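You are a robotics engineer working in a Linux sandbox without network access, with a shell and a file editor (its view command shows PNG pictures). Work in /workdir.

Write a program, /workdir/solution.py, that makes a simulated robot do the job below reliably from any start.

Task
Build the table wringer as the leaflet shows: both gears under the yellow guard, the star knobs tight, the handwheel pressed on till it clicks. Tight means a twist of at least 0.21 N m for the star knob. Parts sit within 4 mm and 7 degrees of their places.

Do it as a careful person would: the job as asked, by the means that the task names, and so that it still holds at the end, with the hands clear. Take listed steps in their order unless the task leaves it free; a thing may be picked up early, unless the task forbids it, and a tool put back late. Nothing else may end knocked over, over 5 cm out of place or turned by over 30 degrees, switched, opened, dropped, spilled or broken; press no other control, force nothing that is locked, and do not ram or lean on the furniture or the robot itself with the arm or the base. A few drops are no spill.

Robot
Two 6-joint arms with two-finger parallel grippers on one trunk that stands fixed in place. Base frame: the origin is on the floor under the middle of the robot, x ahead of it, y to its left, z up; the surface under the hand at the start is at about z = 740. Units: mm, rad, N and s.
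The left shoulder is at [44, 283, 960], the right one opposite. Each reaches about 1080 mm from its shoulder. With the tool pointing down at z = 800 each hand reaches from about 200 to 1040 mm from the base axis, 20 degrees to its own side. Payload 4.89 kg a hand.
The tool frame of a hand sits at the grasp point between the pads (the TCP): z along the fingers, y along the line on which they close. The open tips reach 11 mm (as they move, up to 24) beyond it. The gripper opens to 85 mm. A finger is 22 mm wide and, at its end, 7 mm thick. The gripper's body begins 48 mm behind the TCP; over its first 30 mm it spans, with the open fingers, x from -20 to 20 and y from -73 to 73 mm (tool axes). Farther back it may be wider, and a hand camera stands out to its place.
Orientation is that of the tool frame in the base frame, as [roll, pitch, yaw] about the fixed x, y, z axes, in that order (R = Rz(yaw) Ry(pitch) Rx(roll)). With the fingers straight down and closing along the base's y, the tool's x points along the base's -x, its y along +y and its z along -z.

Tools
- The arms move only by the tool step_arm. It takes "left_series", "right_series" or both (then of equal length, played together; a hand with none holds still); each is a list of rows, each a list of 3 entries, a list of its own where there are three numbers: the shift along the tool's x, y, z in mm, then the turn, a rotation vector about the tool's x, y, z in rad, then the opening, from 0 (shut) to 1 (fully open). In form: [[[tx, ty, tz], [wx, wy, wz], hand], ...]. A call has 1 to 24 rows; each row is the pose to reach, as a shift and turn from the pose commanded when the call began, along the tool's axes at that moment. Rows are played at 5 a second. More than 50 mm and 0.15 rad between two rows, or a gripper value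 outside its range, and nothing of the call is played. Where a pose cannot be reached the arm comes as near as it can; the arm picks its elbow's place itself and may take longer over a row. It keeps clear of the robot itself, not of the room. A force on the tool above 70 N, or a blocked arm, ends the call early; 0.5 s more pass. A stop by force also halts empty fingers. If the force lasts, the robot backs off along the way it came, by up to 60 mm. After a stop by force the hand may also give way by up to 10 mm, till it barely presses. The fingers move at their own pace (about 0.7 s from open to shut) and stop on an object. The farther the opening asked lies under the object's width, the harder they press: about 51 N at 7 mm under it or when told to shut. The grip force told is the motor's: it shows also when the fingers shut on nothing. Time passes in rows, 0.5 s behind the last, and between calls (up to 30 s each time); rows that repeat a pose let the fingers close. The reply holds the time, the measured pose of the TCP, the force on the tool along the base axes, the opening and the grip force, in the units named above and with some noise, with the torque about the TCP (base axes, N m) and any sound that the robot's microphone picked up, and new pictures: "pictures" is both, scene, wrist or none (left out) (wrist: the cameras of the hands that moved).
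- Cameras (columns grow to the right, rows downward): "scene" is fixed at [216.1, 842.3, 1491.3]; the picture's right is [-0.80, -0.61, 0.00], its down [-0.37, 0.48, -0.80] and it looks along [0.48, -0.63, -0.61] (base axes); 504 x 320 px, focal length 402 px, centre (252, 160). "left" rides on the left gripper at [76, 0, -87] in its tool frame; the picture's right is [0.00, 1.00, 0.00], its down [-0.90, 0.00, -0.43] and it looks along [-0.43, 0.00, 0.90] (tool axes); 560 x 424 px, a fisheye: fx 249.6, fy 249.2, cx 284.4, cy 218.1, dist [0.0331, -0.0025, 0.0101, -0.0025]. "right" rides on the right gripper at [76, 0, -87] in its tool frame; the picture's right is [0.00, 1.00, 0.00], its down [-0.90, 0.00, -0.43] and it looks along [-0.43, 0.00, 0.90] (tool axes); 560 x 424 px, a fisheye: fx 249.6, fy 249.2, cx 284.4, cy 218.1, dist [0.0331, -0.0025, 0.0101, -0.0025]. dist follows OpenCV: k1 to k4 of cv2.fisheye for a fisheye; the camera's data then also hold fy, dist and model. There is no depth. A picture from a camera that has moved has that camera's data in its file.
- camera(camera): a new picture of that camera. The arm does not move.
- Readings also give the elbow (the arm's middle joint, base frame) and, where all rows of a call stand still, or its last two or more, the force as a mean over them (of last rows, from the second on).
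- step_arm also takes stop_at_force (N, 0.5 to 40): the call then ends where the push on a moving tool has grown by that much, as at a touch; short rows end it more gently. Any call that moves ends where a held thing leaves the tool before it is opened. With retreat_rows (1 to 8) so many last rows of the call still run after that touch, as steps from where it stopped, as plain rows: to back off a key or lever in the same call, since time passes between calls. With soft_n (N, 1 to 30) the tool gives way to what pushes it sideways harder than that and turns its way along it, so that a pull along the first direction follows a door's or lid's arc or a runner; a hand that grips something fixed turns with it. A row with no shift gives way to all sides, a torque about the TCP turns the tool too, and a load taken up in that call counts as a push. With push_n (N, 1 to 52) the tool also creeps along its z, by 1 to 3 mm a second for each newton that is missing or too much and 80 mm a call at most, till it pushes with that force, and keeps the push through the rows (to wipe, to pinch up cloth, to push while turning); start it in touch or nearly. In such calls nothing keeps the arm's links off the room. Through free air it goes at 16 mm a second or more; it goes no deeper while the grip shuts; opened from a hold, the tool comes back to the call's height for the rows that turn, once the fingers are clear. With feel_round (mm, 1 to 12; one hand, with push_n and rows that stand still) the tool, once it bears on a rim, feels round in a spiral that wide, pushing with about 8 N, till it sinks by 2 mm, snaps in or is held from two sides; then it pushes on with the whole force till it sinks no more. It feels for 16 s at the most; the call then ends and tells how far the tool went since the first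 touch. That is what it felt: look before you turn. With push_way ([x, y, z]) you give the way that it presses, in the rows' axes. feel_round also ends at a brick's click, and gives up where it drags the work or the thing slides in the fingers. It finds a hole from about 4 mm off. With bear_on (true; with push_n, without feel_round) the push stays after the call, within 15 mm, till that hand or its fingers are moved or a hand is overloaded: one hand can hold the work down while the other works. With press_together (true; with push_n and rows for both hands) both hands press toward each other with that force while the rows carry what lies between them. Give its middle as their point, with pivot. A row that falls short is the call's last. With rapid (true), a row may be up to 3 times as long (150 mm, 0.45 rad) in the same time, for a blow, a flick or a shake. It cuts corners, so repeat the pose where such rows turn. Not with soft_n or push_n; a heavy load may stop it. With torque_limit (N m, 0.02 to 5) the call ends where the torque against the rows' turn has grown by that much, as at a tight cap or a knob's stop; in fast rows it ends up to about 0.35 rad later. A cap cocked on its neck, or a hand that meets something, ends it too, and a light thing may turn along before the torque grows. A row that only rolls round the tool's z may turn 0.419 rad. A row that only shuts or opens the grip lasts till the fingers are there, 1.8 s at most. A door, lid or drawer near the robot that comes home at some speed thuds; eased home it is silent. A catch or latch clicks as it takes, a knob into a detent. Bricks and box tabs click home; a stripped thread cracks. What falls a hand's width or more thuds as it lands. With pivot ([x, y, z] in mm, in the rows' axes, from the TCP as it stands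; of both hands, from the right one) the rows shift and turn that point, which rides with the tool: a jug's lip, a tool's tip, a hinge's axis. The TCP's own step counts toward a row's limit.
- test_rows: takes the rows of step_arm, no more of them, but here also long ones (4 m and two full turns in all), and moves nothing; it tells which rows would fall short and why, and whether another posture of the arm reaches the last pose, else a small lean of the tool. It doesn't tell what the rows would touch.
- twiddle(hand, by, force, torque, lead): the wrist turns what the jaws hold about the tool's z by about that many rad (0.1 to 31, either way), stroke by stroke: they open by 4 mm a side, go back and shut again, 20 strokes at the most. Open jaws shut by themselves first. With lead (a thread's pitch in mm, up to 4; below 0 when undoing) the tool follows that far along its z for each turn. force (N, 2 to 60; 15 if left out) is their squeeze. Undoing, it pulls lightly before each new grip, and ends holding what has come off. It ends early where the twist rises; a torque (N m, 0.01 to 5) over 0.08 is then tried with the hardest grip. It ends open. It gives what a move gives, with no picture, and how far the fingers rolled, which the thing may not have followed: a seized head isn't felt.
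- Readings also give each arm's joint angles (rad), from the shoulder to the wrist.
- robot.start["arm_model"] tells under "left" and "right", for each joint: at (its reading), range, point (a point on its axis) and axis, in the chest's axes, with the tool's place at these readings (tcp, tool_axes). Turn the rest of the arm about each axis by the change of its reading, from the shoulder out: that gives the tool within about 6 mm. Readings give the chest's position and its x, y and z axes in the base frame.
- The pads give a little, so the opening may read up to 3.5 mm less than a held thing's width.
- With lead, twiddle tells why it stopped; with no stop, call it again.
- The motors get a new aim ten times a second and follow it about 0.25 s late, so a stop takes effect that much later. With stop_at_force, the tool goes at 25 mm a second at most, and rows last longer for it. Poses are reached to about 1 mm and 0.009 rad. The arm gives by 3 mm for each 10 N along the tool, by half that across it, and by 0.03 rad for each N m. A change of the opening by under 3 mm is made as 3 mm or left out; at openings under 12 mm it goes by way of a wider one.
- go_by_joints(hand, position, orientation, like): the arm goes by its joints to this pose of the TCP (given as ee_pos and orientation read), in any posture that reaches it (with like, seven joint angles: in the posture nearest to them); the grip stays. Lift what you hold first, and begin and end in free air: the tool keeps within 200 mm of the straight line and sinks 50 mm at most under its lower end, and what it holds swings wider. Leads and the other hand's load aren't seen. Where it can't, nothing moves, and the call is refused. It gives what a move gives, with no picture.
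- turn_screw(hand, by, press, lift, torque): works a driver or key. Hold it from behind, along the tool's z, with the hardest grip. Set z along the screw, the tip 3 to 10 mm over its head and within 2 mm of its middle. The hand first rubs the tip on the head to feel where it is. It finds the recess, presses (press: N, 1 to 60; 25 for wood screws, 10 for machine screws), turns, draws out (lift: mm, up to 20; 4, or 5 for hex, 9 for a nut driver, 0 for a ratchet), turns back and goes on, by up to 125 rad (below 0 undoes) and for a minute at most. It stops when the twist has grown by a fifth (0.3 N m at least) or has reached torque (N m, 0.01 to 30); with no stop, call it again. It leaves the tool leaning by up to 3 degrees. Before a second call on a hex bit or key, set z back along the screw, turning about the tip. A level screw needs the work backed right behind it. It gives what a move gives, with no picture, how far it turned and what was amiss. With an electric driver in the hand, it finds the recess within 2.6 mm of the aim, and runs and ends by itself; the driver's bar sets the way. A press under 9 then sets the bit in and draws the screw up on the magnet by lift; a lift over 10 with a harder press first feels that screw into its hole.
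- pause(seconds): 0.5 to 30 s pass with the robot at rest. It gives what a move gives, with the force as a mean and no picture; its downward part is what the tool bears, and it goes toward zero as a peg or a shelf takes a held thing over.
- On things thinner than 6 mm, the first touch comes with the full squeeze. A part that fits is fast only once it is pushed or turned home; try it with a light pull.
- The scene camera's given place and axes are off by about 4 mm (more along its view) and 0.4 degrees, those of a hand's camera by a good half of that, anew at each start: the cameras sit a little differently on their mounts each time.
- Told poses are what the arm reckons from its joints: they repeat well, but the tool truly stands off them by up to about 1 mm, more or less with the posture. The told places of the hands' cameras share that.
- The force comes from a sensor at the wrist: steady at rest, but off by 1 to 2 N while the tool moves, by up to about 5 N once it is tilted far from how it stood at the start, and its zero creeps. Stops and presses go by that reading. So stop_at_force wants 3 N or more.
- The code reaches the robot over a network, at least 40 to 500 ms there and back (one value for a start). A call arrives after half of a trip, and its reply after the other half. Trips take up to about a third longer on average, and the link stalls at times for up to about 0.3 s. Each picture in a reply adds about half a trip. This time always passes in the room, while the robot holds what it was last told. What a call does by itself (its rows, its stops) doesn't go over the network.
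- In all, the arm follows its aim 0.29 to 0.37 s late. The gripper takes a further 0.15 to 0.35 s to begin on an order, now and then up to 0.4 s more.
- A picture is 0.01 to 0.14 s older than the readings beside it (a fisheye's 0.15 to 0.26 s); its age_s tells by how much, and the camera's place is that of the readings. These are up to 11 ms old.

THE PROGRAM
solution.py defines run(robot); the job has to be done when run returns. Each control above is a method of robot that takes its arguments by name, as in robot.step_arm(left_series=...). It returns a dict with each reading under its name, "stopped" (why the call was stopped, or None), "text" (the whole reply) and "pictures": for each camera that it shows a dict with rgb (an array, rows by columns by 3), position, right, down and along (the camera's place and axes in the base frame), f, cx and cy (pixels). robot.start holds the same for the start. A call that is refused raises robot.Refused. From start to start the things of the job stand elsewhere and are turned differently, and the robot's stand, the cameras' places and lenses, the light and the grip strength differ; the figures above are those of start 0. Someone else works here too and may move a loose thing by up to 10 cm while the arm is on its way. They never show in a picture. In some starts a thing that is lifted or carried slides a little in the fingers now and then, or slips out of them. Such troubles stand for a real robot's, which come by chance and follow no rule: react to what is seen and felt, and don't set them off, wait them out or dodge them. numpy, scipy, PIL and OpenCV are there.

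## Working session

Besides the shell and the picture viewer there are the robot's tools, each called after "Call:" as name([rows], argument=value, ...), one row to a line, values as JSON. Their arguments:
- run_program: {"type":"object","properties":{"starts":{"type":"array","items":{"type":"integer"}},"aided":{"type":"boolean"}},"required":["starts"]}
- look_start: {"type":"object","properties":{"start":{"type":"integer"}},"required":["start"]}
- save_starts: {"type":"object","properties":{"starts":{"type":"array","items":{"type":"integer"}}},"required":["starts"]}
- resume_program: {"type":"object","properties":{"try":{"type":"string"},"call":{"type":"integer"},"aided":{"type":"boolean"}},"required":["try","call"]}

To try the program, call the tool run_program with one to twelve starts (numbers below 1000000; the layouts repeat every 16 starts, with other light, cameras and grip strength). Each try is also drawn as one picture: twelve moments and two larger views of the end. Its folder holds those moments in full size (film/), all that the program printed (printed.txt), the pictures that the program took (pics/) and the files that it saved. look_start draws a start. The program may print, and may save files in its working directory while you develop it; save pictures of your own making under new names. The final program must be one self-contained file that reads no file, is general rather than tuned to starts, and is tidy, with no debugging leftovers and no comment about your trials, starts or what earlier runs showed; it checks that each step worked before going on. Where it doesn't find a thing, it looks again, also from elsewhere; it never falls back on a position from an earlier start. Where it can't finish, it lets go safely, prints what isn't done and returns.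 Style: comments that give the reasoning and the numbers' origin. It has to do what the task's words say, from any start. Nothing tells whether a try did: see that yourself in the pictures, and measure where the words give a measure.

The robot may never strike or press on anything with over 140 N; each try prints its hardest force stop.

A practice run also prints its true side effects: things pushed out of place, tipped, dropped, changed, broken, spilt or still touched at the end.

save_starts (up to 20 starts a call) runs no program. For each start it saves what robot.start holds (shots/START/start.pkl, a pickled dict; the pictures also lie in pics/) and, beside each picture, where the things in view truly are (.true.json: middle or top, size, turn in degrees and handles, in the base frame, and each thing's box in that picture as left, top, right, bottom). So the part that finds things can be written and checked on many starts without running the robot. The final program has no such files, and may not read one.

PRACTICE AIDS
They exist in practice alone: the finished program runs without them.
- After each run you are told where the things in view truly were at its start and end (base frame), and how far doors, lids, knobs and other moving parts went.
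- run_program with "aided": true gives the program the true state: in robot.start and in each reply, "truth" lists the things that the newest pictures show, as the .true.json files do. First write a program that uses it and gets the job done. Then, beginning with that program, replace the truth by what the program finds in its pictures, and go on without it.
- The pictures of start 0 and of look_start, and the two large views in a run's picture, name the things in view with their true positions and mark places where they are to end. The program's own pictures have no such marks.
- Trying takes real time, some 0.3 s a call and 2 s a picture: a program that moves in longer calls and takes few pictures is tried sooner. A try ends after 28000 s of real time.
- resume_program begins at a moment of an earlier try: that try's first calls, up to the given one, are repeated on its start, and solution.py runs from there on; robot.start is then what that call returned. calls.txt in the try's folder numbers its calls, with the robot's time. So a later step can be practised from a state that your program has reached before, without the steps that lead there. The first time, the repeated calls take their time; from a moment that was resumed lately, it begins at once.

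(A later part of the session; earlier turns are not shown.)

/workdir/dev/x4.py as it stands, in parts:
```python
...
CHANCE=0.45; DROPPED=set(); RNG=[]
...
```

```bash
cd /workdir/dev; cat build.sh dbg.py x1.py x4.py sm.sh sd.sh tr.py ed.py
```

```text
#!/bin/bash
# usage: build.sh [extra files...]  -> /workdir/solution.py and dev/lib.py
cd /workdir/dev; cat src/*.py > lib.py; cat src/*.py "$@" > ../solution.py; python -m py_compile ../solution.py && wc -l ../solution.py

# ======================= development hooks (not part of the final program)
import pickle,sys,time,traceback
NAMES={'black pressure block':BLACK,'drip pan':PAN,'star knob':KNOB,'red spring':SPRING,'yellow gear guard':GUARD,'blue roller':BLUE,'bronze bearing block':BRONZE,'top bar':BAR,'feed board':BOARD,'cream roller':CREAM,'wringer frame':FRAME}
KINDS={k.name:k for k in list(NAMES.values())+[WHEEL]}
np.set_printoptions(precision=2,suppress=True,linewidth=200)
def from_truth(t):
    k=NAMES[t['name']]; yaw=t['yaw']*DEG-(np.pi/2 if 'roller' in t['name'] else 0)
    P=on_table(*t['centre'][:2],yaw,k.rest); return Part(k,P@shift(-k.shape.middle*[1,1,0]))
def six(T): s=twist(T); return np.r_[s[:3],s[3:]/DEG].round(1).tolist()
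ROOM=[]; TR=[None]
def log(*a):
    if TR[0] is None: TR[0]=open('trace.txt','w')
    print(*a,file=TR[0],flush=True)
class Logged:
    def __init__(s,r): s.r=r; s.start=r.start; s.n=0; s.t=0; s.Refused=r.Refused; s.truth=r.start.get('truth')
    def __getattr__(s,k):
        f=getattr(s.r,k)
        def g(**a):
            s.n+=1; o=f(**a); s.t=o.get('t',s.t); s.truth=o.get('truth',s.truth)
            if k=='camera': return o
            sides=[x for x in('left','right') if x+'_series' in a or a.get('hand')==x]
            opt=' '.join(f'{x[0]}{len(v)}' if 'series' in x else f'{x}={v}' for x,v in a.items() if x!='push_way')
            fr=sys._getframe(1); names=[]
            while fr and len(names)<2:
                if fr.f_code.co_name not in('play_together','play','line','both','press','w'): names.append(fr.f_code.co_name)
                fr=fr.f_back
            extra={x:v for x,v in o.items() if not x.startswith(('left_','right_','left joint','right joint','chest','pictures','truth','text','stopped','taken')) and x!='t'}
            log(f"  {s.n} t={s.t} {'<'.join(names)} {opt} "+' '.join(f"p={o[x+'_ee_pos']} f={o[x+'_contact_force']} o={o[x+'_opening']} g={o[x+'_gripper_force']}"+(f" m={o[x+'_moment']}" if 'tighten' in names else '') for x in sides)+(f" STOP={str(o.get('stopped'))[:150]}" if o.get('stopped') else '')+(f' EXTRA={extra}' if extra else ''))
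            return o
        return g
VIEWLOG=[]
_look=Arm.look
def look(arm):
    v=_look(arm); v.call=arm.robot.n
    VIEWLOG.append(dict(call=v.call,truth=arm.robot.truth,side=arm.side,tool=v.tool,opening=v.opening,mount=arm.mount,load=arm.load.kind.name if arm.load else None,in_hand=arm.in_hand,lost=[bool(t.hints) for t in ROOM[0].things if isinstance(t,Part)] if ROOM else [],things=[(t.kind.name,t.pose) for t in ROOM[0].things if isinstance(t,Part)] if ROOM else []))
    pickle.dump(VIEWLOG,open('views.pkl','wb')); return v
Arm.look=look
_fit=fit
def fit(shape,pose,views,*a,**k):
    P,f=_fit(shape,pose,views,*a,**k); who=sys._getframe(1).f_code.co_name
    if who not in('<genexpr>','<listcomp>','best_fit','free_fit','sits') and ROOM:
        log(f" FIT {who} {[x.name for x in KINDS.values() if x.shape is shape][0]} {[v.call for v in views]} {f:.2f} d={six(inv(pose)@P)}")
    return P,f
def wrap(cls,name,after):
    f=getattr(cls,name)
    def w(s,*a,**k):
        r=f(s,*a,**k); after(s,r,*a); return r
    setattr(cls,name,w)
def _move(s,m,*a):
    with np.errstate(all='ignore'): T=m.goal@inv(m.part.pose@turn(m.grip.skew*Z))@m.part.pose@m.tool; log(f" MOVE {m.part.kind.name} {m.arm.side} cost {m.cost:.1f} from {six(m.part.pose)} to {six(m.goal)} leans {np.degrees(np.arccos(-(m.part.pose@m.tool)[2,2])):.0f} {np.degrees(np.arccos(-T[2,2])):.0f} skew {m.grip.skew/DEG:.0f}")
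_grasp=Hands.grasp
def grasp(s,m,*a): _move(s,m); return _grasp(s,m,*a)
Hands.grasp=grasp
_print=print
def print(*a,**k):
    if len(a)>1 and isinstance(a[1],Exception) and not isinstance(a[1],Trouble): log('TROUBLE EXC',repr(a[1])[:200]); log(traceback.format_exc())
    _print(*a,**k)
wrap(Bench,'find',lambda s,r,k,v:log(f' FOUND {k.name} {six(r)} views {len(v)}'))
wrap(Builder,'station',lambda s,r,*a:log(f' STATION {six(s.frame.pose)} -> {six(r[0])} clear {[p.kind.name for p in r[1]]}'))
wrap(Builder,'slide_in',lambda s,r,arm,place,*a:log(f' SLIDE {arm.load.kind.name} {r} {six(inv(s.frame.pose@place)@arm.load.pose)}'))
def _seat(s,r,part,*a):
    for t in s.robot.truth or []:
        if NAMES.get(t['name'],WHEEL if t['name']=='red handwheel' else None) is part.kind and norm(t['centre']-part.middle)<60: log(f" TRUTH {t['name']} {carry(inv(s.frame.pose),np.array(t['centre']))-carry(part.seat,part.shape.middle)} tilt {t['tilt']}")
wrap(Builder,'check_seat',_seat)
def truth_of(s,part):
    T=[t for t in s.robot.truth or [] if NAMES.get(t['name'],WHEEL if t['name']=='red handwheel' else None) is part.kind]
    return T
def _sought(s,r,part,*a):
    r=part.pose
    m=carry(r,part.shape.middle); T=sorted(truth_of(s,part),key=lambda t:norm(t['centre']-m))[:1]
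    log(f" SOUGHT {part.kind.name} mid {m.round(1)} up {r[2,:3].round(2)} tilt {np.degrees(np.arccos(np.clip(r[2,2],-1,1))):.0f} | "+' '.join(f"err {(m-t['centre']).round(1)} tilt {t['tilt']}" for t in T))
wrap(Bench,'seek',_sought)
_ff=free_fit
def free_fit(kind,g,v,k):
    t0=time.process_time(); r=_ff(kind,g,v,k); log(f" FREEFIT {kind.name} {len(g)} guesses {[x.call for x in v]} {r[1]:.2f} at {carry(r[0],kind.shape.middle).round()} up {r[0][2,:3].round(2)} {time.process_time()-t0:.0f}s"); return r
wrap(Builder,'sits',lambda s,r,p,v:log(f' SITS {p.kind.name} {r}'))
_sl=Bench.sight_load
def sight_load(s,arm,v):
    P=arm.load.pose; _sl(s,arm,v); d=six(inv(P)@arm.load.pose)
    if max(map(abs,d))>2.5: log(' LOAD moved',d)
Bench.sight_load=sight_load
class _P(pickle.Pickler):
    def persistent_id(s,o):
        if isinstance(o,type) and globals().get(o.__name__) is o: return 'c'+o.__name__
        if isinstance(o,Kind): return 'k'+o.name
        if isinstance(o,Logged): return 'robot'
        for k in KINDS.values():
            if o is k.shape: return 's'+k.name
def checkpoint(room):
    room.tried.clear()
    with open(f'state{room.robot.n}.pkl','wb') as f: _P(f).dump(room)
def restore(robot,run,n):
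    robot=Logged(robot); robot.n=n
    class U(pickle.Unpickler):
        def persistent_load(s,i): return robot if i=='robot' else globals()[i[1:]] if i[0]=='c' else KINDS[i[1:]] if i[0]=='k' else KINDS[i[1:]].shape
    room=U(open(f'/workdir/runs/{run}/state{n}.pkl','rb')).load(); ROOM.append(room); room.tried=collections.Counter()
    for t in room.things:
        if isinstance(t,Part):
            t.colour=t.kind.colour
            if not hasattr(t,'laid_out'): t.laid_out=t.taken_from
    return room
_init=Trouble.__init__
def _tinit(s,*a): _init(s,*a); log('TROUBLE',*a)
Trouble.__init__=_tinit
RESUME=None; LAST=99
def run(robot):
    if RESUME: b=restore(robot,*RESUME)
    else: b=Builder(Logged(robot)); b.done=0; ROOM.append(b)
    jobs=b.jobs(); t0=time.process_time()
    while b.done<min(LAST,len(jobs)):
        log('JOB',b.done,jobs[b.done][0],'call',b.robot.n,'t',b.robot.t,'cpu',round(time.process_time()-t0)); checkpoint(b)
        if not b.attempt(jobs[b.done][1]): print('Not done:',jobs[b.done][0],'call',b.robot.n); break
        b.done+=1
    b.attempt(b.free_hands); print('jobs done',b.done,'of',len(jobs))
RESUME=('028_start2',410)

# slip test: let a carried part fall somewhere on its way
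CHANCE=0.45; DROPPED=set(); RNG=[]
_travel=Room.travel
def travel(s,arm,goal):
    if not RNG: RNG.append(np.random.default_rng(int(abs(arm.pose[0,3]*1000))+arm.robot.n))
    if arm.load and sys._getframe(1).f_code.co_name in('bring_over','set_down') and s.done not in DROPPED:
        way=s.route(arm,goal)
        if way is not None and len(way)>3:
            DROPPED.add(s.done)
            if RNG[0].random()<(CHANCE+.25 if arm.load.kind.long or arm.load.kind is WHEEL else CHANCE):
                arm.play(way[:RNG[0].integers(1,len(way))])
                part=arm.load; log(' DROP',part.kind.name,'at',part.middle.round()); arm.load=None; w=arm.asked; arm.grip(arm.opening+4); arm.grip(w); arm.load=part
                raise Trouble('dropped on purpose')
    _travel(s,arm,goal)
Room.travel=travel
#!/bin/bash
# short summary of runs: sm.sh 030
for r in /workdir/runs/$1*; do echo == $(basename $r); python - $r <<'PY'
import sys,re
out=[];last=0
for l in open(sys.argv[1]+'/trace.txt'):
    m=re.match(r'  (\d+) t=',l)
    if m: last=int(m[1])
    if l.startswith('JOB'): m=re.match(r'JOB (\d+) (.*) call (\d+) t (\S+)',l); out.append(f'\n J{m[1]} {m[2][:6]} c{m[3]}' if out and out[-1].startswith(' !') else f' J{m[1]} {m[2][:6]} c{m[3]}')
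    elif l.startswith('TROUBLE'): out.append(f' !{last} '+l[8:70].strip())
    elif l.startswith(' TRUTH'):
        v=[float(x) for x in re.search(r'\[(.*)\]',l)[1].split()]; t=int(l.split()[-1])
        d=sum(x*x for x in v)**.5
        if d>2.8 or 4<t<85: out.append(f' <{l[7:].strip()}>')
    elif l.startswith(' SLIDE') and 'False' in l: out.append(' (noslide)')
print(''.join(out))
PY
done
#!/bin/bash
for r in /workdir/runs/$1*; do echo == $(basename $r); grep -E "^JOB|DROP|FREEFIT|SOUGHT|RESULT|TROUBLE|MOVE|LOAD|no move" $r/trace.txt | sed -E 's/ MOVE .* (left|right) cost (\S+) from .* to \[([^,]*), ([^,]*), ([^,]*),.*leans (.*) skew.*/  mv \1 \2 ->\3,\4,\5 \6/; s/(FREEFIT|SOUGHT) [a-z ]*( [0-9]| mid)/\1\2/; s/  +/ /g' | cut -c1-150; done
# tr.py run first last : the calls in a range, compactly
import sys,re
a,b=int(sys.argv[2]),int(sys.argv[3]); n=0; w=int(sys.argv[4]) if len(sys.argv)>4 else 250
for l in open(f'/workdir/runs/{sys.argv[1]}/trace.txt'):
    m=re.match(r'  (\d+) t=',l)
    if m: n=int(m[1])
    if a<=n<=b:
        l=l.strip().replace(', ',' ').replace('press_together=True push_n=','PT').replace('stop_at_force=','sf').replace('STOP=stopped in ','STOP ').replace('the force on the tool changed by as much as was asked','force').replace(' the commanded pose','')
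        l=re.sub(r'; now lies.*?( EXTRA|$)',r'\1',l); l=re.sub(r' g=\S+','',l) if len(sys.argv)<6 else l
        print(l[:w])
def sub(p,a,b):
    p='/workdir/dev/'+p; s=open(p).read(); assert s.count(a)>=1,(p,a); open(p,'w').write(s.replace(a,b))
def cut(p,a,b,new):
    p='/workdir/dev/'+p; s=open(p).read(); i=s.index(a); j=s.index(b,i); open(p,'w').write(s[:i]+new+s[j:])
BASE,SHAPES,HAND,VIEW,ARM,PARTS,SEARCH,ROOM,BENCH,HANDS,BUILD=['src/'+n+'.py' for n in '10_base 20_shapes 30_hand 40_view 50_arm 60_parts 65_search 70_room 75_bench 80_handling 85_build'.split()]
```

```bash
cd /workdir/dev; grep -n "JOB\|TROUBLE\|SLIP\|INJ" ../runs/033_start46/trace.txt | cut -c1-200 | tail -30; ls ../runs/033_start46 | head -40; cat vw.py
```

```text
83:JOB 3 bronze block call 73 t 168.9 cpu 40
97:TROUBLE dropped on purpose
179:JOB 4 drip pan call 165 t 392.4 cpu 125
202:JOB 5 cream roller call 183 t 430.5 cpu 130
227:JOB 6 blue roller call 203 t 480.9 cpu 133
249:JOB 7 black block call 220 t 517.6 cpu 135
258:TROUBLE the fingers missed the black block
292:JOB 8 black block call 261 t 594.4 cpu 146
313:JOB 9 spring call 277 t 629.9 cpu 151
326:TROUBLE dropped on purpose
362:JOB 10 spring call 323 t 730.8 cpu 169
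400:JOB 11 guard call 356 t 811.0 cpu 200
442:JOB 12 top bar call 392 t 890.1 cpu 216
463:JOB 13 star knob call 408 t 919.6 cpu 219
525:JOB 14 star knob call 466 t 1061.9 cpu 223
590:JOB 15 far feed board call 527 t 1199.4 cpu 224
632:JOB 16 near feed board call 566 t 1277.2 cpu 241
644:TROUBLE dropped on purpose
699:JOB 17 handwheel call 632 t 1402.5 cpu 269
712:TROUBLE dropped on purpose
765:TROUBLE the handwheel was not found again
769:TROUBLE the handwheel is not where it was
806:TROUBLE the handwheel was not found again
811:TROUBLE the handwheel is not where it was
849:TROUBLE the handwheel was not found again
853:TROUBLE the handwheel is not where it was
894:TROUBLE the handwheel was not found again
899:TROUBLE the handwheel is not where it was
931:TROUBLE the handwheel was not found again
935:TROUBLE the handwheel is not where it was
calls.txt
film
film.png
pics
printed.txt
solution.py
state0.pkl
state165.pkl
state183.pkl
state203.pkl
state220.pkl
state261.pkl
state277.pkl
state323.pkl
state356.pkl
state392.pkl
state408.pkl
state45.pkl
state466.pkl
state527.pkl
state566.pkl
state57.pkl
state632.pkl
state73.pkl
trace.txt
views.pkl
# offline access to logged views of a run:  V=views('012_start13'); draw(V[i],[(shape,pose)])
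import sys,pickle,glob,json; sys.path.insert(0,'/workdir')
from solution import *
from PIL import Image
class FakeArm: pass
def views(run):
    L=pickle.load(open(f'/workdir/runs/{run}/views.pkl','rb'))
    fs=[f for f in sorted(glob.glob(f'/workdir/runs/{run}/pics/*.png'),key=lambda f:int(f.split('/')[-1].split('_')[0])) if 'scene' not in f][-len(L):]
    out=[]
    for l,f in zip(L,fs):
        j=json.load(open(f[:-3]+'json')); j['rgb']=np.array(Image.open(f).convert('RGB'))
        a=FakeArm(); a.pose=l['tool']; a.opening=l['opening']; a.mount=l['mount']; a.side=l['side']
        v=View(j,a); v.log=l; v.call=l['call']; v.file=f; out.append(v)
    return out
def draw(v,items=(),z=2,rot=True,g=.8):
    a=cv2.resize((255*(v.rgb/255.)**g).astype(np.uint8),None,fx=z,fy=z,interpolation=cv2.INTER_CUBIC)
    for sh,P in items:
        s=sh.outline(carry(inv(P),v.eye)); px=(v.pixels(carry(P,sh.points[s]))+.5)*z-.5
        for p in px.round().astype(int):
            if 0<=p[0]<a.shape[1] and 0<=p[1]<a.shape[0]: a[p[1],p[0]]=(255,0,255)
    return a[::-1,::-1] if rot else a
def grid(ims,n):
    h=max(i.shape[0] for i in ims); w=max(i.shape[1] for i in ims)
    W=np.zeros((h*((len(ims)+n-1)//n),w*n,3),np.uint8)
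    for k,i in enumerate(ims): W[h*(k//n):h*(k//n)+i.shape[0],w*(k%n):w*(k%n)+i.shape[1]]=i if i.ndim==3 else i[...,None]
    return W
def save(a,n='a'): Image.fromarray(np.ascontiguousarray(a)).save(f'/workdir/view/{n}.png')
if __name__=='__main__':
    V=views(sys.argv[1]); cs=[int(c) for c in sys.argv[2].split(',')] if len(sys.argv)>2 else [v.call for v in V]
    print([v.call for v in V]); z=float(sys.argv[3]) if len(sys.argv)>3 else 1
    ims=[]
    for v in V:
        if v.call in cs:
            a=draw(v,[(KINDS[n].shape,P) for n,P in v.log['things']] if len(sys.argv)>4 else [],z).copy(); cv2.putText(a,str(v.call),(5,20),0,.7,(255,255,0),2); ims.append(a)
    save(grid(ims,int(3.4/z)))
```

```bash
cd /workdir/dev; cat > x1.py <<'E'
RESUME=('033_start46',632); CHANCE=1
E
./build.sh dbg.py x4.py x1.py
```

```text
2637 ../solution.py
```

Call:
resume_program(try="033_start46", call=632, aided=true)

```text
start 46: the program ran to its end; ended at 1592 s after 69 calls; force stops 0; side effects: none; picture: runs/034_start46/film.png
truly, at the start (base frame, mm): wringer frame middle [868.0, -65.0, 827.0], turned 98.0 degrees; drip pan middle [841.0, 529.0, 748.0], turned -11.0 degrees; bronze bearing block middle [901.0, 293.0, 750.0], turned 32.0 degrees; black pressure block middle [669.0, -490.0, 754.0], turned -62.0 degrees; red spring middle [662.0, 228.0, 750.0], turned 61.0 degrees; bronze bearing block middle [804.0, 166.0, 750.0], turned 148.0 degrees; black pressure block middle [654.0, -382.0, 754.0], turned -110.0 degrees; red spring middle [625.0, 351.0, 750.0], turned 174.0 degrees; cream roller middle [716.0, 0.0, 766.0], turned -4.0 degrees; blue roller middle [653.0, 17.0, 766.0], turned -4.0 degrees; feed board middle [896.0,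 -308.0, 756.0], turned 21.0 degrees; feed board middle [928.0, -392.0, 756.0], turned 21.0 degrees; yellow gear guard middle [887.0, 214.0, 784.0], turned 41.0 degrees; top bar middle [838.0, 420.0, 746.0], turned -1.0 degrees; star knob middle [817.0, 251.0, 749.0], turned 174.0 degrees; star knob middle [707.0, 231.0, 749.0], turned -94.0 degrees
truly, at the end (base frame, mm): wringer frame middle [841.0, -40.0, 827.0], turned 91.0 degrees; drip pan middle [840.0, -24.0, 762.0], turned 91.0 degrees; black pressure block middle [842.0, -141.0, 863.0], turned -89.0 degrees; bronze bearing block middle [839.0, 90.0, 786.0], turned -89.0 degrees; black pressure block middle [839.0, 90.0, 864.0], turned 91.0 degrees; red spring middle [841.0, -140.0, 878.0], turned 129.0 degrees; cream roller middle [841.0, -24.0, 804.0], turned 1.0 degrees; blue roller middle [840.0, -37.0, 840.0], turned 1.0 degrees; feed board middle [777.0, -26.0, 818.0], turned 91.0 degrees; feed board middle [903.0, -24.0, 818.0], turned 91.0 degrees; yellow gear guard middle [843.0, -167.0, 822.0], turned 91.0 degrees; top bar middle [840.0, -25.0, 896.0], turned -89.0 degrees; star knob middle [860.0, 90.0, 911.0], turned -171.0 degrees; star knob middle [821.0, -141.0, 911.0], turned -76.0 degrees; red handwheel middle [838.0, 136.0, 804.0], turned 1.0 degrees; wheel stand middle [679.0, -282.0, 752.0], turned -75.0 degrees
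Trouble: dropped on purpose
jobs done 19 of 19
```

```bash
cd /workdir/dev; ./sd.sh 034; python tr.py 034_start46 632 720 200
```

```text
== 034_start46
JOB 17 handwheel call 632 t 0 cpu 0
 mv right 2.2 ->839.0,124.2,804.9 0 50
 DROP handwheel at [ 688. -295. 953.]
TROUBLE dropped on purpose
 FREEFIT 48 guesses [655, 657, 659] 0.84 at [ 844. -273. 769.] up [ 1. -0.03 0.08] 19s
 SOUGHT mid [ 844.3 -272.9 769.3] up [ 1. -0.03 0.08] tilt 85 | 
 mv right 6.5 ->725.9,-304.5,878.4 5 28
 mv left 1.6 ->839.3,122.9,804.9 75 50
JOB 18 pressing the handwheel on call 686 t 1551.2 cpu 60
633 t=1405.0 travel<travel r8 p=[682.4 -281.4 908.4] f=[-0.3 -0.1 -0.4] o=24.9
FIT grasp handwheel [634] 0.84 d=[0.7 0.2 0.0 -0.0 -0.0 -0.1]
635 t=1406.5 grasp<grasp r3 p=[681.4 -282.6 867.1] f=[0.0 0.1 0.2] o=24.9
636 t=1408.1 grasp<grasp r2 sf10 p=[682.0 -281.4 842.3] f=[0.2 0.3 -0.4] o=24.9
637 t=1409.3 grip<grasp r1 p=[682.0 -281.3 842.4] f=[0.3 0.2 -0.3] o=13.7
638 t=1410.4 take<fetch r2 p=[682.1 -282.3 883.0] f=[0.0 0.0 -2.2] o=13.7
639 t=1429.0 travel<bring_over r4 p=[684.9 -282.5 1002.1] f=[0.1 0.3 -1.7] o=13.7
DROP handwheel at [ 688. -295.  953.]
640 t=1430.3 grip<travel r1 p=[684.6 -281.5 1002.4] f=[0.0 0.4 -0.8] o=17.9 EXTRA={'heard': 'thud'}
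641 t=1431.6 grip<travel r1 p=[684.6 -281.5 1002.4] f=[-0.1 0.3 -0.8] o=5.9
TROUBLE dropped on purpose
642 t=1432.9 grip<let_go r1 p=[684.6 -281.5 1002.4] f=[0.0 0.4 -1.0] o=17.9
643 t=1434.3 let_go<free_hands r4 p=[685.4 -281.8 1067.0] f=[0.7 0.0 -1.2] o=17.9
644 t=1436.4 travel<travel r7 p=[518.9 -500.0 1040.7] f=[0.6 0.2 -0.7] o=17.9
645 t=1439.6 travel<travel l8 p=[829.3 480.2 1029.4] f=[0.4 0.0 -0.3] o=85.1
647 t=1442.3 travel<travel l9 p=[789.2 170.2 1030.5] f=[0.5 0.0 0.2] o=85.1
649 t=1446.1 travel<travel l11 p=[522.1 500.3 1039.2] f=[0.7 -0.3 0.4] o=85.1
650 t=1449.3 travel<travel r8 p=[830.0 -480.8 1028.5] f=[0.1 0.3 -1.0] o=85.1
652 t=1452.8 travel<travel r9 p=[790.5 -169.2 1030.7] f=[0.3 -0.2 -0.5] o=85.1
654 t=1456.9 travel<travel r5 p=[845.0 -277.6 918.0] f=[-0.1 0.4 -0.4] o=85.1
656 t=1459.8 travel<travel r6 p=[743.3 -277.1 888.8] f=[0.4 0.7 -1.5] o=85.1
658 t=1463.5 travel<travel r10 p=[786.9 -354.9 889.3] f=[1.2 -0.4 -0.3] o=85.1
FREEFIT handwheel 48 guesses [655 657 659] 0.84 at [ 844. -273.  769.] up [ 1.   -0.03  0.08] 19s
SOUGHT handwheel mid [ 844.3 -272.9  769.3] up [ 1.   -0.03  0.08] tilt 85 |
MOVE handwheel right cost 6.5 from [844.8 -274.0 756.3 68.1 -65.0 76.1] to [725.9 -304.5 878.4 -21.9 -71.5 10.7] leans 5 28 skew 0
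660 t=1489.1 travel<travel r6 p=[805.3 -267.3 860.9] f=[0.1 -0.2 -1.2] o=24.1
FIT grasp handwheel [661] 0.79 d=[0.3 -0.1 -1.4 1.6 -0.0 0.1]
662 t=1490.3 grasp<grasp r2 p=[806.3 -268.5 821.7] f=[-0.7 0.6 -0.3] o=24.1
663 t=1492.0 grasp<grasp r2 sf10 p=[806.7 -271.5 796.8] f=[0.1 0.5 -0.7] o=24.1
664 t=1493.3 grip<grasp r1 p=[806.7 -271.6 796.9] f=[-0.3 0.4 -0.5] o=15.7
665 t=1494.5 take<hand_over r3 p=[807.3 -271.5 836.9] f=[-0.1 0.6 -1.6] o=15.7
666 t=1498.2 travel<travel r15 p=[743.3 -257.2 901.5] f=[-0.5 0.4 -1.6] o=15.7
MOVE handwheel left cost 1.6 from [726.4 -304.8 878.7 -21.8 -71.7 10.7] to [839.3 122.9 804.9 -38.8 -39.5 84.6] leans 75 50 skew 0
667 t=1504.8 travel<travel l20 p=[603.5 -186.2 993.9] f=[0.1 2.6 0.4] o=24.4
668 t=1506.8 travel<travel l7 p=[616.6 -284.7 908.9] f=[-0.5 3.0 0.7] o=24.4
FIT grasp handwheel [669 670] 0.82 d=[-0.3 1.8 1.9 0.2 0.2 -0.6]
671 t=1508.2 grasp<grasp l2 p=[654.2 -289.2 897.7] f=[-0.1 2.9 0.4] o=24.4
672 t=1510.0 grasp<grasp l2 sf10 p=[678.1 -293.7 892.8] f=[-0.4 2.8 1.0] o=24.4
673 t=1511.5 grip<grasp l1 p=[677.6 -293.8 892.1] f=[-0.9 2.9 0.6] o=14.0
674 t=1512.8 grip<let_go r1 p=[742.9 -256.9 901.2] f=[-0.3 1.0 -0.6] o=27.7
675 t=1515.1 let_go<hand_over r4 p=[763.3 -235.6 959.0] f=[-0.1 0.7 -0.1] o=27.7
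676 t=1517.8 travel<travel r10 p=[518.3 -498.7 1040.5] f=[-0.1 0.6 -0.4] o=27.7
677 t=1536.0 travel<travel l20 p=[708.4 165.7 926.7] f=[0.0 1.6 -0.5] o=14.0
678 t=1537.5 travel<travel l4 p=[800.5 167.8 837.7] f=[0.0 1.7 -0.2] o=14.0
FIT sight_load handwheel [679] 0.68 d=[0.3 2.5 0.0 1.3 -0.1 -0.0]
FIT measure frame [679] 0.62 d=[0.7 -1.3 -0.0 0.0 -0.0 0.3]
680 t=1539.8 slide_in<enter l1 p=[801.0 150.8 837.1] f=[0.6 1.7 -0.2] o=14.0
681 t=1540.7 slide_in<enter l1 p=[802.2 144.0 838.5] f=[0.5 2.2 -0.2] o=14.0
682 t=1542.1 slide_in<enter l3 sf10 p=[801.9 136.7 838.8] f=[-2.8 2.6 -0.3] o=14.0 STOP row 3 (left hand): force
683 t=1548.1 push<slide_in l2 push_n=10 feel_round=4 p=[801.3 122.9 839.6] f=[-1.2 7.2 -0.6] o=14.0 STOP row 2 (left hand): it sank and bears again or is held from two sides; is now the measured one E
SLIDE handwheel True [1.8 0.6 1.8 1.2 -1.6 0.4]
684 t=1549.8 grip<let_go l1 p=[801.3 123.0 839.7] f=[0.2 1.5 0.1] o=26.0
685 t=1551.2 let_go<hang_wheel l4 p=[751.6 118.5 880.7] f=[0.6 1.5 0.0] o=26.0
SITS handwheel True
JOB 18 pressing the handwheel on call 686 t 1551.2 cpu 60
687 t=1562.5 travel<travel l20 p=[839.8 256.1 860.9] f=[-0.6 0.8 0.7] o=0.0
688 t=1564.6 travel<travel l7 p=[839.2 198.0 809.1] f=[-0.7 1.7 1.4] o=0.0
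689 t=1565.8 touch<press_wheel l2 p=[840.7 168.4 809.6] f=[-0.7 1.6 1.0] o=0.0
690 t=1567.4 touch<press_wheel l5 sf5 p=[840.3 157.5 809.9] f=[-0.5 2.6 1.2] o=0.0 STOP row 5 (left hand): force
691 t=1571.5 travel<travel r17 p=[849.9 -250.8 774.6] f=[1.1 -1.9 1.0] o=0.0
692 t=1572.6 touch<press_wheel r2 p=[849.3 -222.1 777.0] f=[0.8 -2.5 1.4] o=0.0
693 t=1574.3 touch<press_wheel r5 sf5 p=[848.6 -209.1 776.4] f=[1.4 -3.2 0.5] o=0.0 STOP row 5 (right hand): force
694 t=1576.0 push<press_wheel l5 push_n=16 p=[840.7 157.0 810.3] f=[-2.6 15.2 1.1] o=0.0
695 t=1577.6 push<press_wheel l5 push_n=23 p=[841.0 157.0 810.5] f=[-4.0 22.6 1.2] o=0.0
696 t=1579.3 push<press_wheel l5 push_n=30 p=[841.1 156.7 810.4] f=[-6.2 30.3 2.9] o=0.0
697 t=1581.0 push<press_wheel l5 push_n=37 p=[840.5 155.7 810.6] f=[-9.6 35.5 3.0] o=0.0 EXTRA={'heard': 'snap'}
698 t=1582.0 press_wheel<attempt l2 p=[839.2 180.7 809.3] f=[-0.7 1.7 1.3] o=0.0
699 t=1583.3 press_wheel<attempt r3 p=[849.4 -248.9 776.6] f=[0.8 -1.4 1.5] o=0.0
700 t=1587.6 travel<travel l17 p=[520.3 499.8 1040.5] f=[0.8 0.3 0.3] o=0.0
701 t=1591.8 travel<travel r17 p=[521.2 -501.4 1040.9] f=[-0.2 0.2 -0.5] o=0.0
```

View /workdir/runs/034_start46/film.png

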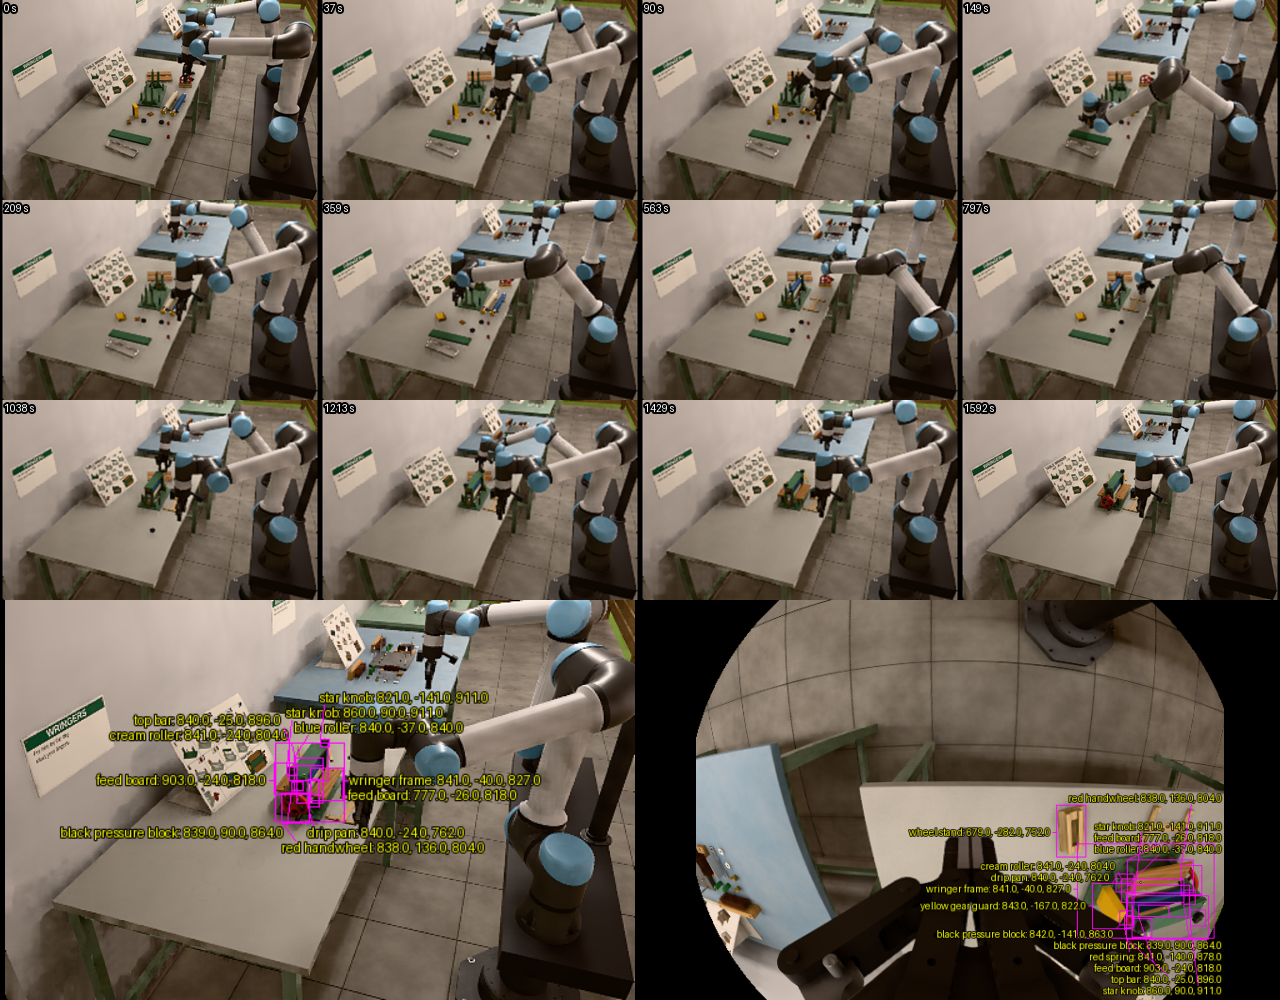

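```bash
cd /workdir/dev; cp -r src src_v034; ./build.sh dbg.py
```

```text
2620 ../solution.py
```

Call:
run_program(starts=[58,59,60,61,62,63], aided=true)

```text
start 58: the program ran to its end; ended at 1159 s after 502 calls; force stops 0; side effects: none; picture: runs/035_start58/film.png
truly, at the start (base frame, mm): wringer frame middle [879.0, -77.0, 827.0], turned -78.0 degrees; drip pan middle [825.0, 356.0, 748.0], turned 2.0 degrees; bronze bearing block middle [853.0, 211.0, 750.0], turned -15.0 degrees; black pressure block middle [740.0, -488.0, 754.0], turned -152.0 degrees; red spring middle [644.0, 401.0, 750.0], turned -52.0 degrees; bronze bearing block middle [753.0, 509.0, 750.0], turned -18.0 degrees; black pressure block middle [660.0, -362.0, 754.0], turned 77.0 degrees; red spring middle [737.0, 239.0, 750.0], turned -10.0 degrees; cream roller middle [706.0, -14.0, 766.0], turned 6.0 degrees; blue roller middle [641.0, -7.0, 766.0], turned 6.0 degrees; feed board middle [880.0, -318.0, 756.0], turned 18.0 degrees; feed board middle [907.0, -404.0, 756.0], turned 18.0 degrees; yellow gear guard middle [939.0, 195.0, 784.0], turned -155.0 degrees; top bar middle [930.0, 504.0, 746.0], turned -156.0 degrees; star knob middle [712.0, 447.0, 749.0], turned 143.0 degrees; star knob middle [647.0, 292.0, 749.0], turned -94.0 degrees
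truly, at the end (base frame, mm): wringer frame middle [828.0, 17.0, 827.0], turned -90.0 degrees; drip pan middle [827.0, 2.0, 762.0], turned 89.0 degrees; black pressure block middle [829.0, 117.0, 863.0], turned -90.0 degrees; black pressure block middle [827.0, -113.0, 863.0], turned 90.0 degrees; red spring middle [827.0, -113.0, 878.0], turned 32.0 degrees; cream roller middle [828.0, 0.0, 804.0], turned 0.0 degrees; blue roller middle [828.0, 14.0, 840.0], turned 0.0 degrees; feed board middle [891.0, 1.0, 818.0], turned 90.0 degrees; feed board middle [764.0, 3.0, 818.0], turned 90.0 degrees; yellow gear guard middle [829.0, 143.0, 822.0], turned -90.0 degrees; top bar middle [828.0, 2.0, 896.0], turned 89.0 degrees; star knob middle [806.0, -113.0, 911.0], turned 131.0 degrees; star knob middle [850.0, 117.0, 911.0], turned -67.0 degrees; red handwheel middle [827.0, -159.0, 804.0], turned 0.0 degrees; wheel stand middle [700.0, -285.0, 752.0], turned -87.0 degrees
Trouble: the fingers missed the spring
jobs done 19 of 19

start 59: the program ran to its end; ended at 1161 s after 472 calls; force stops 0; side effects: none; picture: runs/035_start59/film.png
truly, at the start (base frame, mm): wringer frame middle [907.0, 82.0, 827.0], turned -104.0 degrees; drip pan middle [714.0, 391.0, 748.0], turned -14.0 degrees; bronze bearing block middle [942.0, 339.0, 750.0], turned 108.0 degrees; black pressure block middle [615.0, -291.0, 754.0], turned -131.0 degrees; red spring middle [970.0, 275.0, 750.0], turned -127.0 degrees; bronze bearing block middle [652.0, 627.0, 750.0], turned 95.0 degrees; black pressure block middle [708.0, -435.0, 754.0], turned -69.0 degrees; red spring middle [804.0, 656.0, 750.0], turned 48.0 degrees; cream roller middle [746.0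, 97.0, 766.0], turned -1.0 degrees; blue roller middle [682.0, 112.0, 766.0], turned -1.0 degrees; feed board middle [934.0, -234.0, 756.0], turned 23.0 degrees; feed board middle [969.0, -317.0, 756.0], turned 23.0 degrees; yellow gear guard middle [986.0, 476.0, 784.0], turned -106.0 degrees; top bar middle [812.0, 514.0, 746.0], turned -7.0 degrees; star knob middle [621.0, 532.0, 749.0], turned -137.0 degrees; star knob middle [681.0, 303.0, 749.0], turned 121.0 degrees
truly, at the end (base frame, mm): wringer frame middle [876.0, 89.0, 827.0], turned -95.0 degrees; drip pan middle [875.0, 74.0, 762.0], turned 85.0 degrees; bronze bearing block middle [884.0, 189.0, 786.0], turned 85.0 degrees; black pressure block middle [884.0, 189.0, 863.0], turned -95.0 degrees; red spring middle [864.0, -40.0, 878.0], turned -155.0 degrees; black pressure block middle [865.0, -40.0, 863.0], turned -95.0 degrees; cream roller middle [875.0, 73.0, 804.0], turned -5.0 degrees; blue roller middle [875.0, 86.0, 840.0], turned -5.0 degrees; feed board middle [938.0, 69.0, 818.0], turned 85.0 degrees; feed board middle [812.0, 79.0, 818.0], turned 85.0 degrees; yellow gear guard middle [887.0, 215.0, 822.0], turned -95.0 degrees; top bar middle [875.0, 74.0, 896.0], turned -94.0 degrees; star knob middle [844.0, -39.0, 911.0], turned -153.0 degrees; star knob middle [906.0, 187.0, 911.0], turned 139.0 degrees; red handwheel middle [862.0, -86.0, 804.0], turned -5.0 degrees
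jobs done 19 of 19

start 60: the program ran to its end; ended at 962 s after 474 calls; force stops 0; side effects: none; picture: runs/035_start60/film.png
truly, at the start (base frame, mm): wringer frame middle [889.0, -109.0, 827.0], turned -83.0 degrees; drip pan middle [917.0, 265.0, 748.0], turned 3.0 degrees; bronze bearing block middle [823.0, 108.0, 750.0], turned 35.0 degrees; black pressure block middle [676.0, -475.0, 754.0], turned 50.0 degrees; red spring middle [769.0, 199.0, 750.0], turned -76.0 degrees; bronze bearing block middle [835.0, 345.0, 750.0], turned 152.0 degrees; black pressure block middle [667.0, -207.0, 754.0], turned 63.0 degrees; red spring middle [762.0, 245.0, 750.0], turned 62.0 degrees; cream roller middle [735.0, 21.0, 766.0], turned 3.0 degrees; blue roller middle [670.0, 32.0, 766.0], turned 3.0 degrees; feed board middle [905.0, -363.0, 756.0], turned 24.0 degrees; feed board middle [941.0, -445.0, 756.0], turned 24.0 degrees; yellow gear guard middle [1079.0, 156.0, 784.0], turned -42.0 degrees; top bar middle [829.0, 472.0, 746.0], turned -161.0 degrees; star knob middle [650.0, 235.0, 749.0], turned 179.0 degrees; star knob middle [653.0, 349.0, 749.0], turned -50.0 degrees
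truly, at the end (base frame, mm): wringer frame middle [854.0, 18.0, 827.0], turned -84.0 degrees; drip pan middle [856.0, 3.0, 762.0], turned -84.0 degrees; black pressure block middle [867.0, -111.0, 863.0], turned 96.0 degrees; red spring middle [865.0, -111.0, 878.0], turned -101.0 degrees; black pressure block middle [843.0, 117.0, 863.0], turned 96.0 degrees; red spring middle [844.0, 117.0, 879.0], turned 65.0 degrees; cream roller middle [855.0, 1.0, 804.0], turned 6.0 degrees; blue roller middle [855.0, 13.0, 840.0], turned 6.0 degrees; feed board middle [918.0, 9.0, 818.0], turned 96.0 degrees; feed board middle [793.0, -4.0, 818.0], turned 96.0 degrees; yellow gear guard middle [841.0, 143.0, 822.0], turned -84.0 degrees; top bar middle [855.0, 2.0, 896.0], turned 96.0 degrees; star knob middle [865.0, 119.0, 911.0], turned 176.0 degrees; star knob middle [846.0, -114.0, 911.0], turned -59.0 degrees; red handwheel middle [871.0, -158.0, 804.0], turned 6.0 degrees; wheel stand middle [706.0, -331.0, 752.0], turned -82.0 degrees
jobs done 19 of 19

start 61: the program ran to its end; ended at 1580 s after 597 calls; force stops 0; side effects: none; picture: runs/035_start61/film.png
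truly, at the start (base frame, mm): wringer frame middle [851.0, -24.0, 827.0], turned -87.0 degrees; drip pan middle [938.0, 333.0, 748.0], turned -14.0 degrees; bronze bearing block middle [829.0, 245.0, 750.0], turned 141.0 degrees; black pressure block middle [784.0, -543.0, 754.0], turned -157.0 degrees; red spring middle [687.0, 231.0, 750.0], turned -79.0 degrees; bronze bearing block middle [1015.0, -16.0, 750.0], turned -122.0 degrees; black pressure block middle [723.0, -444.0, 754.0], turned 1.0 degrees; red spring middle [619.0, 224.0, 750.0], turned -4.0 degrees; cream roller middle [695.0, -7.0, 766.0], turned -1.0 degrees; blue roller middle [632.0, 7.0, 766.0], turned -1.0 degrees; feed board middle [937.0, -295.0, 756.0], turned 3.0 degrees; feed board middle [941.0, -385.0, 756.0], turned 3.0 degrees; yellow gear guard middle [972.0, 160.0, 784.0], turned -6.0 degrees; top bar middle [828.0, 489.0, 746.0], turned -161.0 degrees; star knob middle [769.0, 209.0, 749.0], turned 135.0 degrees; star knob middle [641.0, 531.0, 749.0], turned 71.0 degrees
truly, at the end (base frame, mm): wringer frame middle [822.0, 15.0, 827.0], turned -91.0 degrees; drip pan middle [821.0, 0.0, 762.0], turned -91.0 degrees; black pressure block middle [824.0, 116.0, 863.0], turned -91.0 degrees; black pressure block middle [820.0, -114.0, 863.0], turned 89.0 degrees; red spring middle [820.0, -114.0, 878.0], turned -38.0 degrees; cream roller middle [821.0, -1.0, 804.0], turned -1.0 degrees; blue roller middle [822.0, 12.0, 840.0], turned -1.0 degrees; feed board middle [758.0, 2.0, 818.0], turned 89.0 degrees; feed board middle [884.0, -1.0, 818.0], turned 89.0 degrees; yellow gear guard middle [824.0, 141.0, 822.0], turned -91.0 degrees; top bar middle [822.0, 0.0, 896.0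], turned 89.0 degrees; star knob middle [798.0, -114.0, 911.0], turned 161.0 degrees; star knob middle [845.0, 115.0, 911.0], turned 75.0 degrees; red handwheel middle [818.0, -161.0, 804.0], turned -1.0 degrees; wheel stand middle [697.0, -267.0, 752.0], turned -91.0 degrees
Trouble: the cream roller does not sit in the hand as it should
Trouble: the fingers missed the spring
jobs done 19 of 19

start 62: the program ran to its end; ended at 1229 s after 556 calls; force stops 0; side effects: none; picture: runs/035_start62/film.png
truly, at the start (base frame, mm): wringer frame middle [868.0, -65.0, 827.0], turned 98.0 degrees; drip pan middle [841.0, 529.0, 748.0], turned -11.0 degrees; bronze bearing block middle [901.0, 293.0, 750.0], turned 32.0 degrees; black pressure block middle [669.0, -490.0, 754.0], turned -62.0 degrees; red spring middle [662.0, 228.0, 750.0], turned 61.0 degrees; bronze bearing block middle [804.0, 166.0, 750.0], turned 148.0 degrees; black pressure block middle [654.0, -382.0, 754.0], turned -110.0 degrees; red spring middle [625.0, 351.0, 750.0], turned 174.0 degrees; cream roller middle [716.0, 0.0, 766.0], turned -4.0 degrees; blue roller middle [653.0, 17.0, 766.0], turned -4.0 degrees; feed board middle [896.0, -308.0, 756.0], turned 21.0 degrees; feed board middle [928.0, -392.0, 756.0], turned 21.0 degrees; yellow gear guard middle [887.0, 214.0, 784.0], turned 41.0 degrees; top bar middle [838.0, 420.0, 746.0], turned -1.0 degrees; star knob middle [817.0, 251.0, 749.0], turned 174.0 degrees; star knob middle [707.0, 231.0, 749.0], turned -94.0 degrees
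truly, at the end (base frame, mm): wringer frame middle [841.0, -40.0, 827.0], turned 91.0 degrees; drip pan middle [841.0, -25.0, 762.0], turned 91.0 degrees; black pressure block middle [842.0, -140.0, 863.0], turned -89.0 degrees; red spring middle [841.0, -139.0, 878.0], turned 30.0 degrees; bronze bearing block middle [840.0, 90.0, 786.0], turned -89.0 degrees; black pressure block middle [840.0, 91.0, 863.0], turned 91.0 degrees; red spring middle [839.0, 91.0, 878.0], turned -179.0 degrees; cream roller middle [841.0, -23.0, 804.0], turned 0.0 degrees; blue roller middle [840.0, -35.0, 840.0], turned 0.0 degrees; feed board middle [777.0, -25.0, 818.0], turned 91.0 degrees; feed board middle [903.0, -23.0, 818.0], turned 90.0 degrees; yellow gear guard middle [842.0, -165.0, 822.0], turned 90.0 degrees; top bar middle [840.0, -25.0, 896.0], turned -89.0 degrees; star knob middle [861.0, 91.0, 911.0], turned -172.0 degrees; star knob middle [821.0, -140.0, 911.0], turned -80.0 degrees; red handwheel middle [839.0, 136.0, 804.0], turned 0.0 degrees
Trouble: the bronze block slipped out of the hand
Trouble: the fingers missed the bronze block
jobs done 19 of 19

start 63: the program ran to its end; ended at 532 s after 157 calls; force stops 0; side effects: none; picture: runs/035_start63/film.png
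truly, at the start (base frame, mm): wringer frame middle [848.0, 12.0, 827.0], turned -91.0 degrees; drip pan middle [862.0, 337.0, 748.0], turned -4.0 degrees; bronze bearing block middle [670.0, 187.0, 750.0], turned 116.0 degrees; black pressure block middle [664.0, -191.0, 754.0], turned 68.0 degrees; red spring middle [886.0, 199.0, 750.0], turned 64.0 degrees; bronze bearing block middle [993.0, 1.0, 750.0], turned 99.0 degrees; black pressure block middle [655.0, -298.0, 754.0], turned 90.0 degrees; red spring middle [767.0, 239.0, 750.0], turned 3.0 degrees; cream roller middle [721.0, -3.0, 766.0], turned 0.0 degrees; blue roller middle [657.0, 11.0, 766.0], turned 0.0 degrees; feed board middle [908.0, -341.0, 756.0], turned -21.0 degrees; feed board middle [875.0, -425.0, 756.0], turned -21.0 degrees; yellow gear guard middle [1008.0, 185.0, 784.0], turned 160.0 degrees; top bar middle [943.0, 421.0, 746.0], turned 2.0 degrees; star knob middle [775.0, 427.0, 749.0], turned -10.0 degrees; star knob middle [670.0, 361.0, 749.0], turned 160.0 degrees
truly, at the end (base frame, mm): wringer frame middle [848.0, 12.0, 827.0], turned -91.0 degrees; drip pan middle [862.0, 337.0, 748.0], turned -4.0 degrees; bronze bearing block middle [848.0, 112.0, 786.0], turned -90.0 degrees; black pressure block middle [664.0, -191.0, 754.0], turned 68.0 degrees; red spring middle [886.0, 199.0, 750.0], turned 64.0 degrees; bronze bearing block middle [953.0, 8.0, 752.0], turned 1.0 degrees; black pressure block middle [655.0, -298.0, 754.0], turned 90.0 degrees; red spring middle [767.0, 239.0, 750.0], turned 3.0 degrees; cream roller middle [721.0, -3.0, 766.0], turned 0.0 degrees; blue roller middle [657.0, 11.0, 766.0], turned 0.0 degrees; feed board middle [908.0, -341.0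, 756.0], turned -21.0 degrees; feed board middle [875.0, -425.0, 756.0], turned -21.0 degrees; yellow gear guard middle [1008.0, 185.0, 784.0], turned 160.0 degrees; top bar middle [943.0, 421.0, 746.0], turned 2.0 degrees; star knob middle [775.0, 427.0, 749.0], turned -10.0 degrees; star knob middle [670.0, 361.0, 749.0], turned 160.0 degrees
Trouble: the bronze block slipped out of the hand
Trouble: no grip brings a bronze block to its place
Trouble: no grip brings a bronze block to its place
Trouble: no grip brings a bronze block to its place
Trouble: no grip brings a bronze block to its place
Trouble: no grip brings a bronze block to its place
Not done: bronze block call 156
jobs done 3 of 19
```

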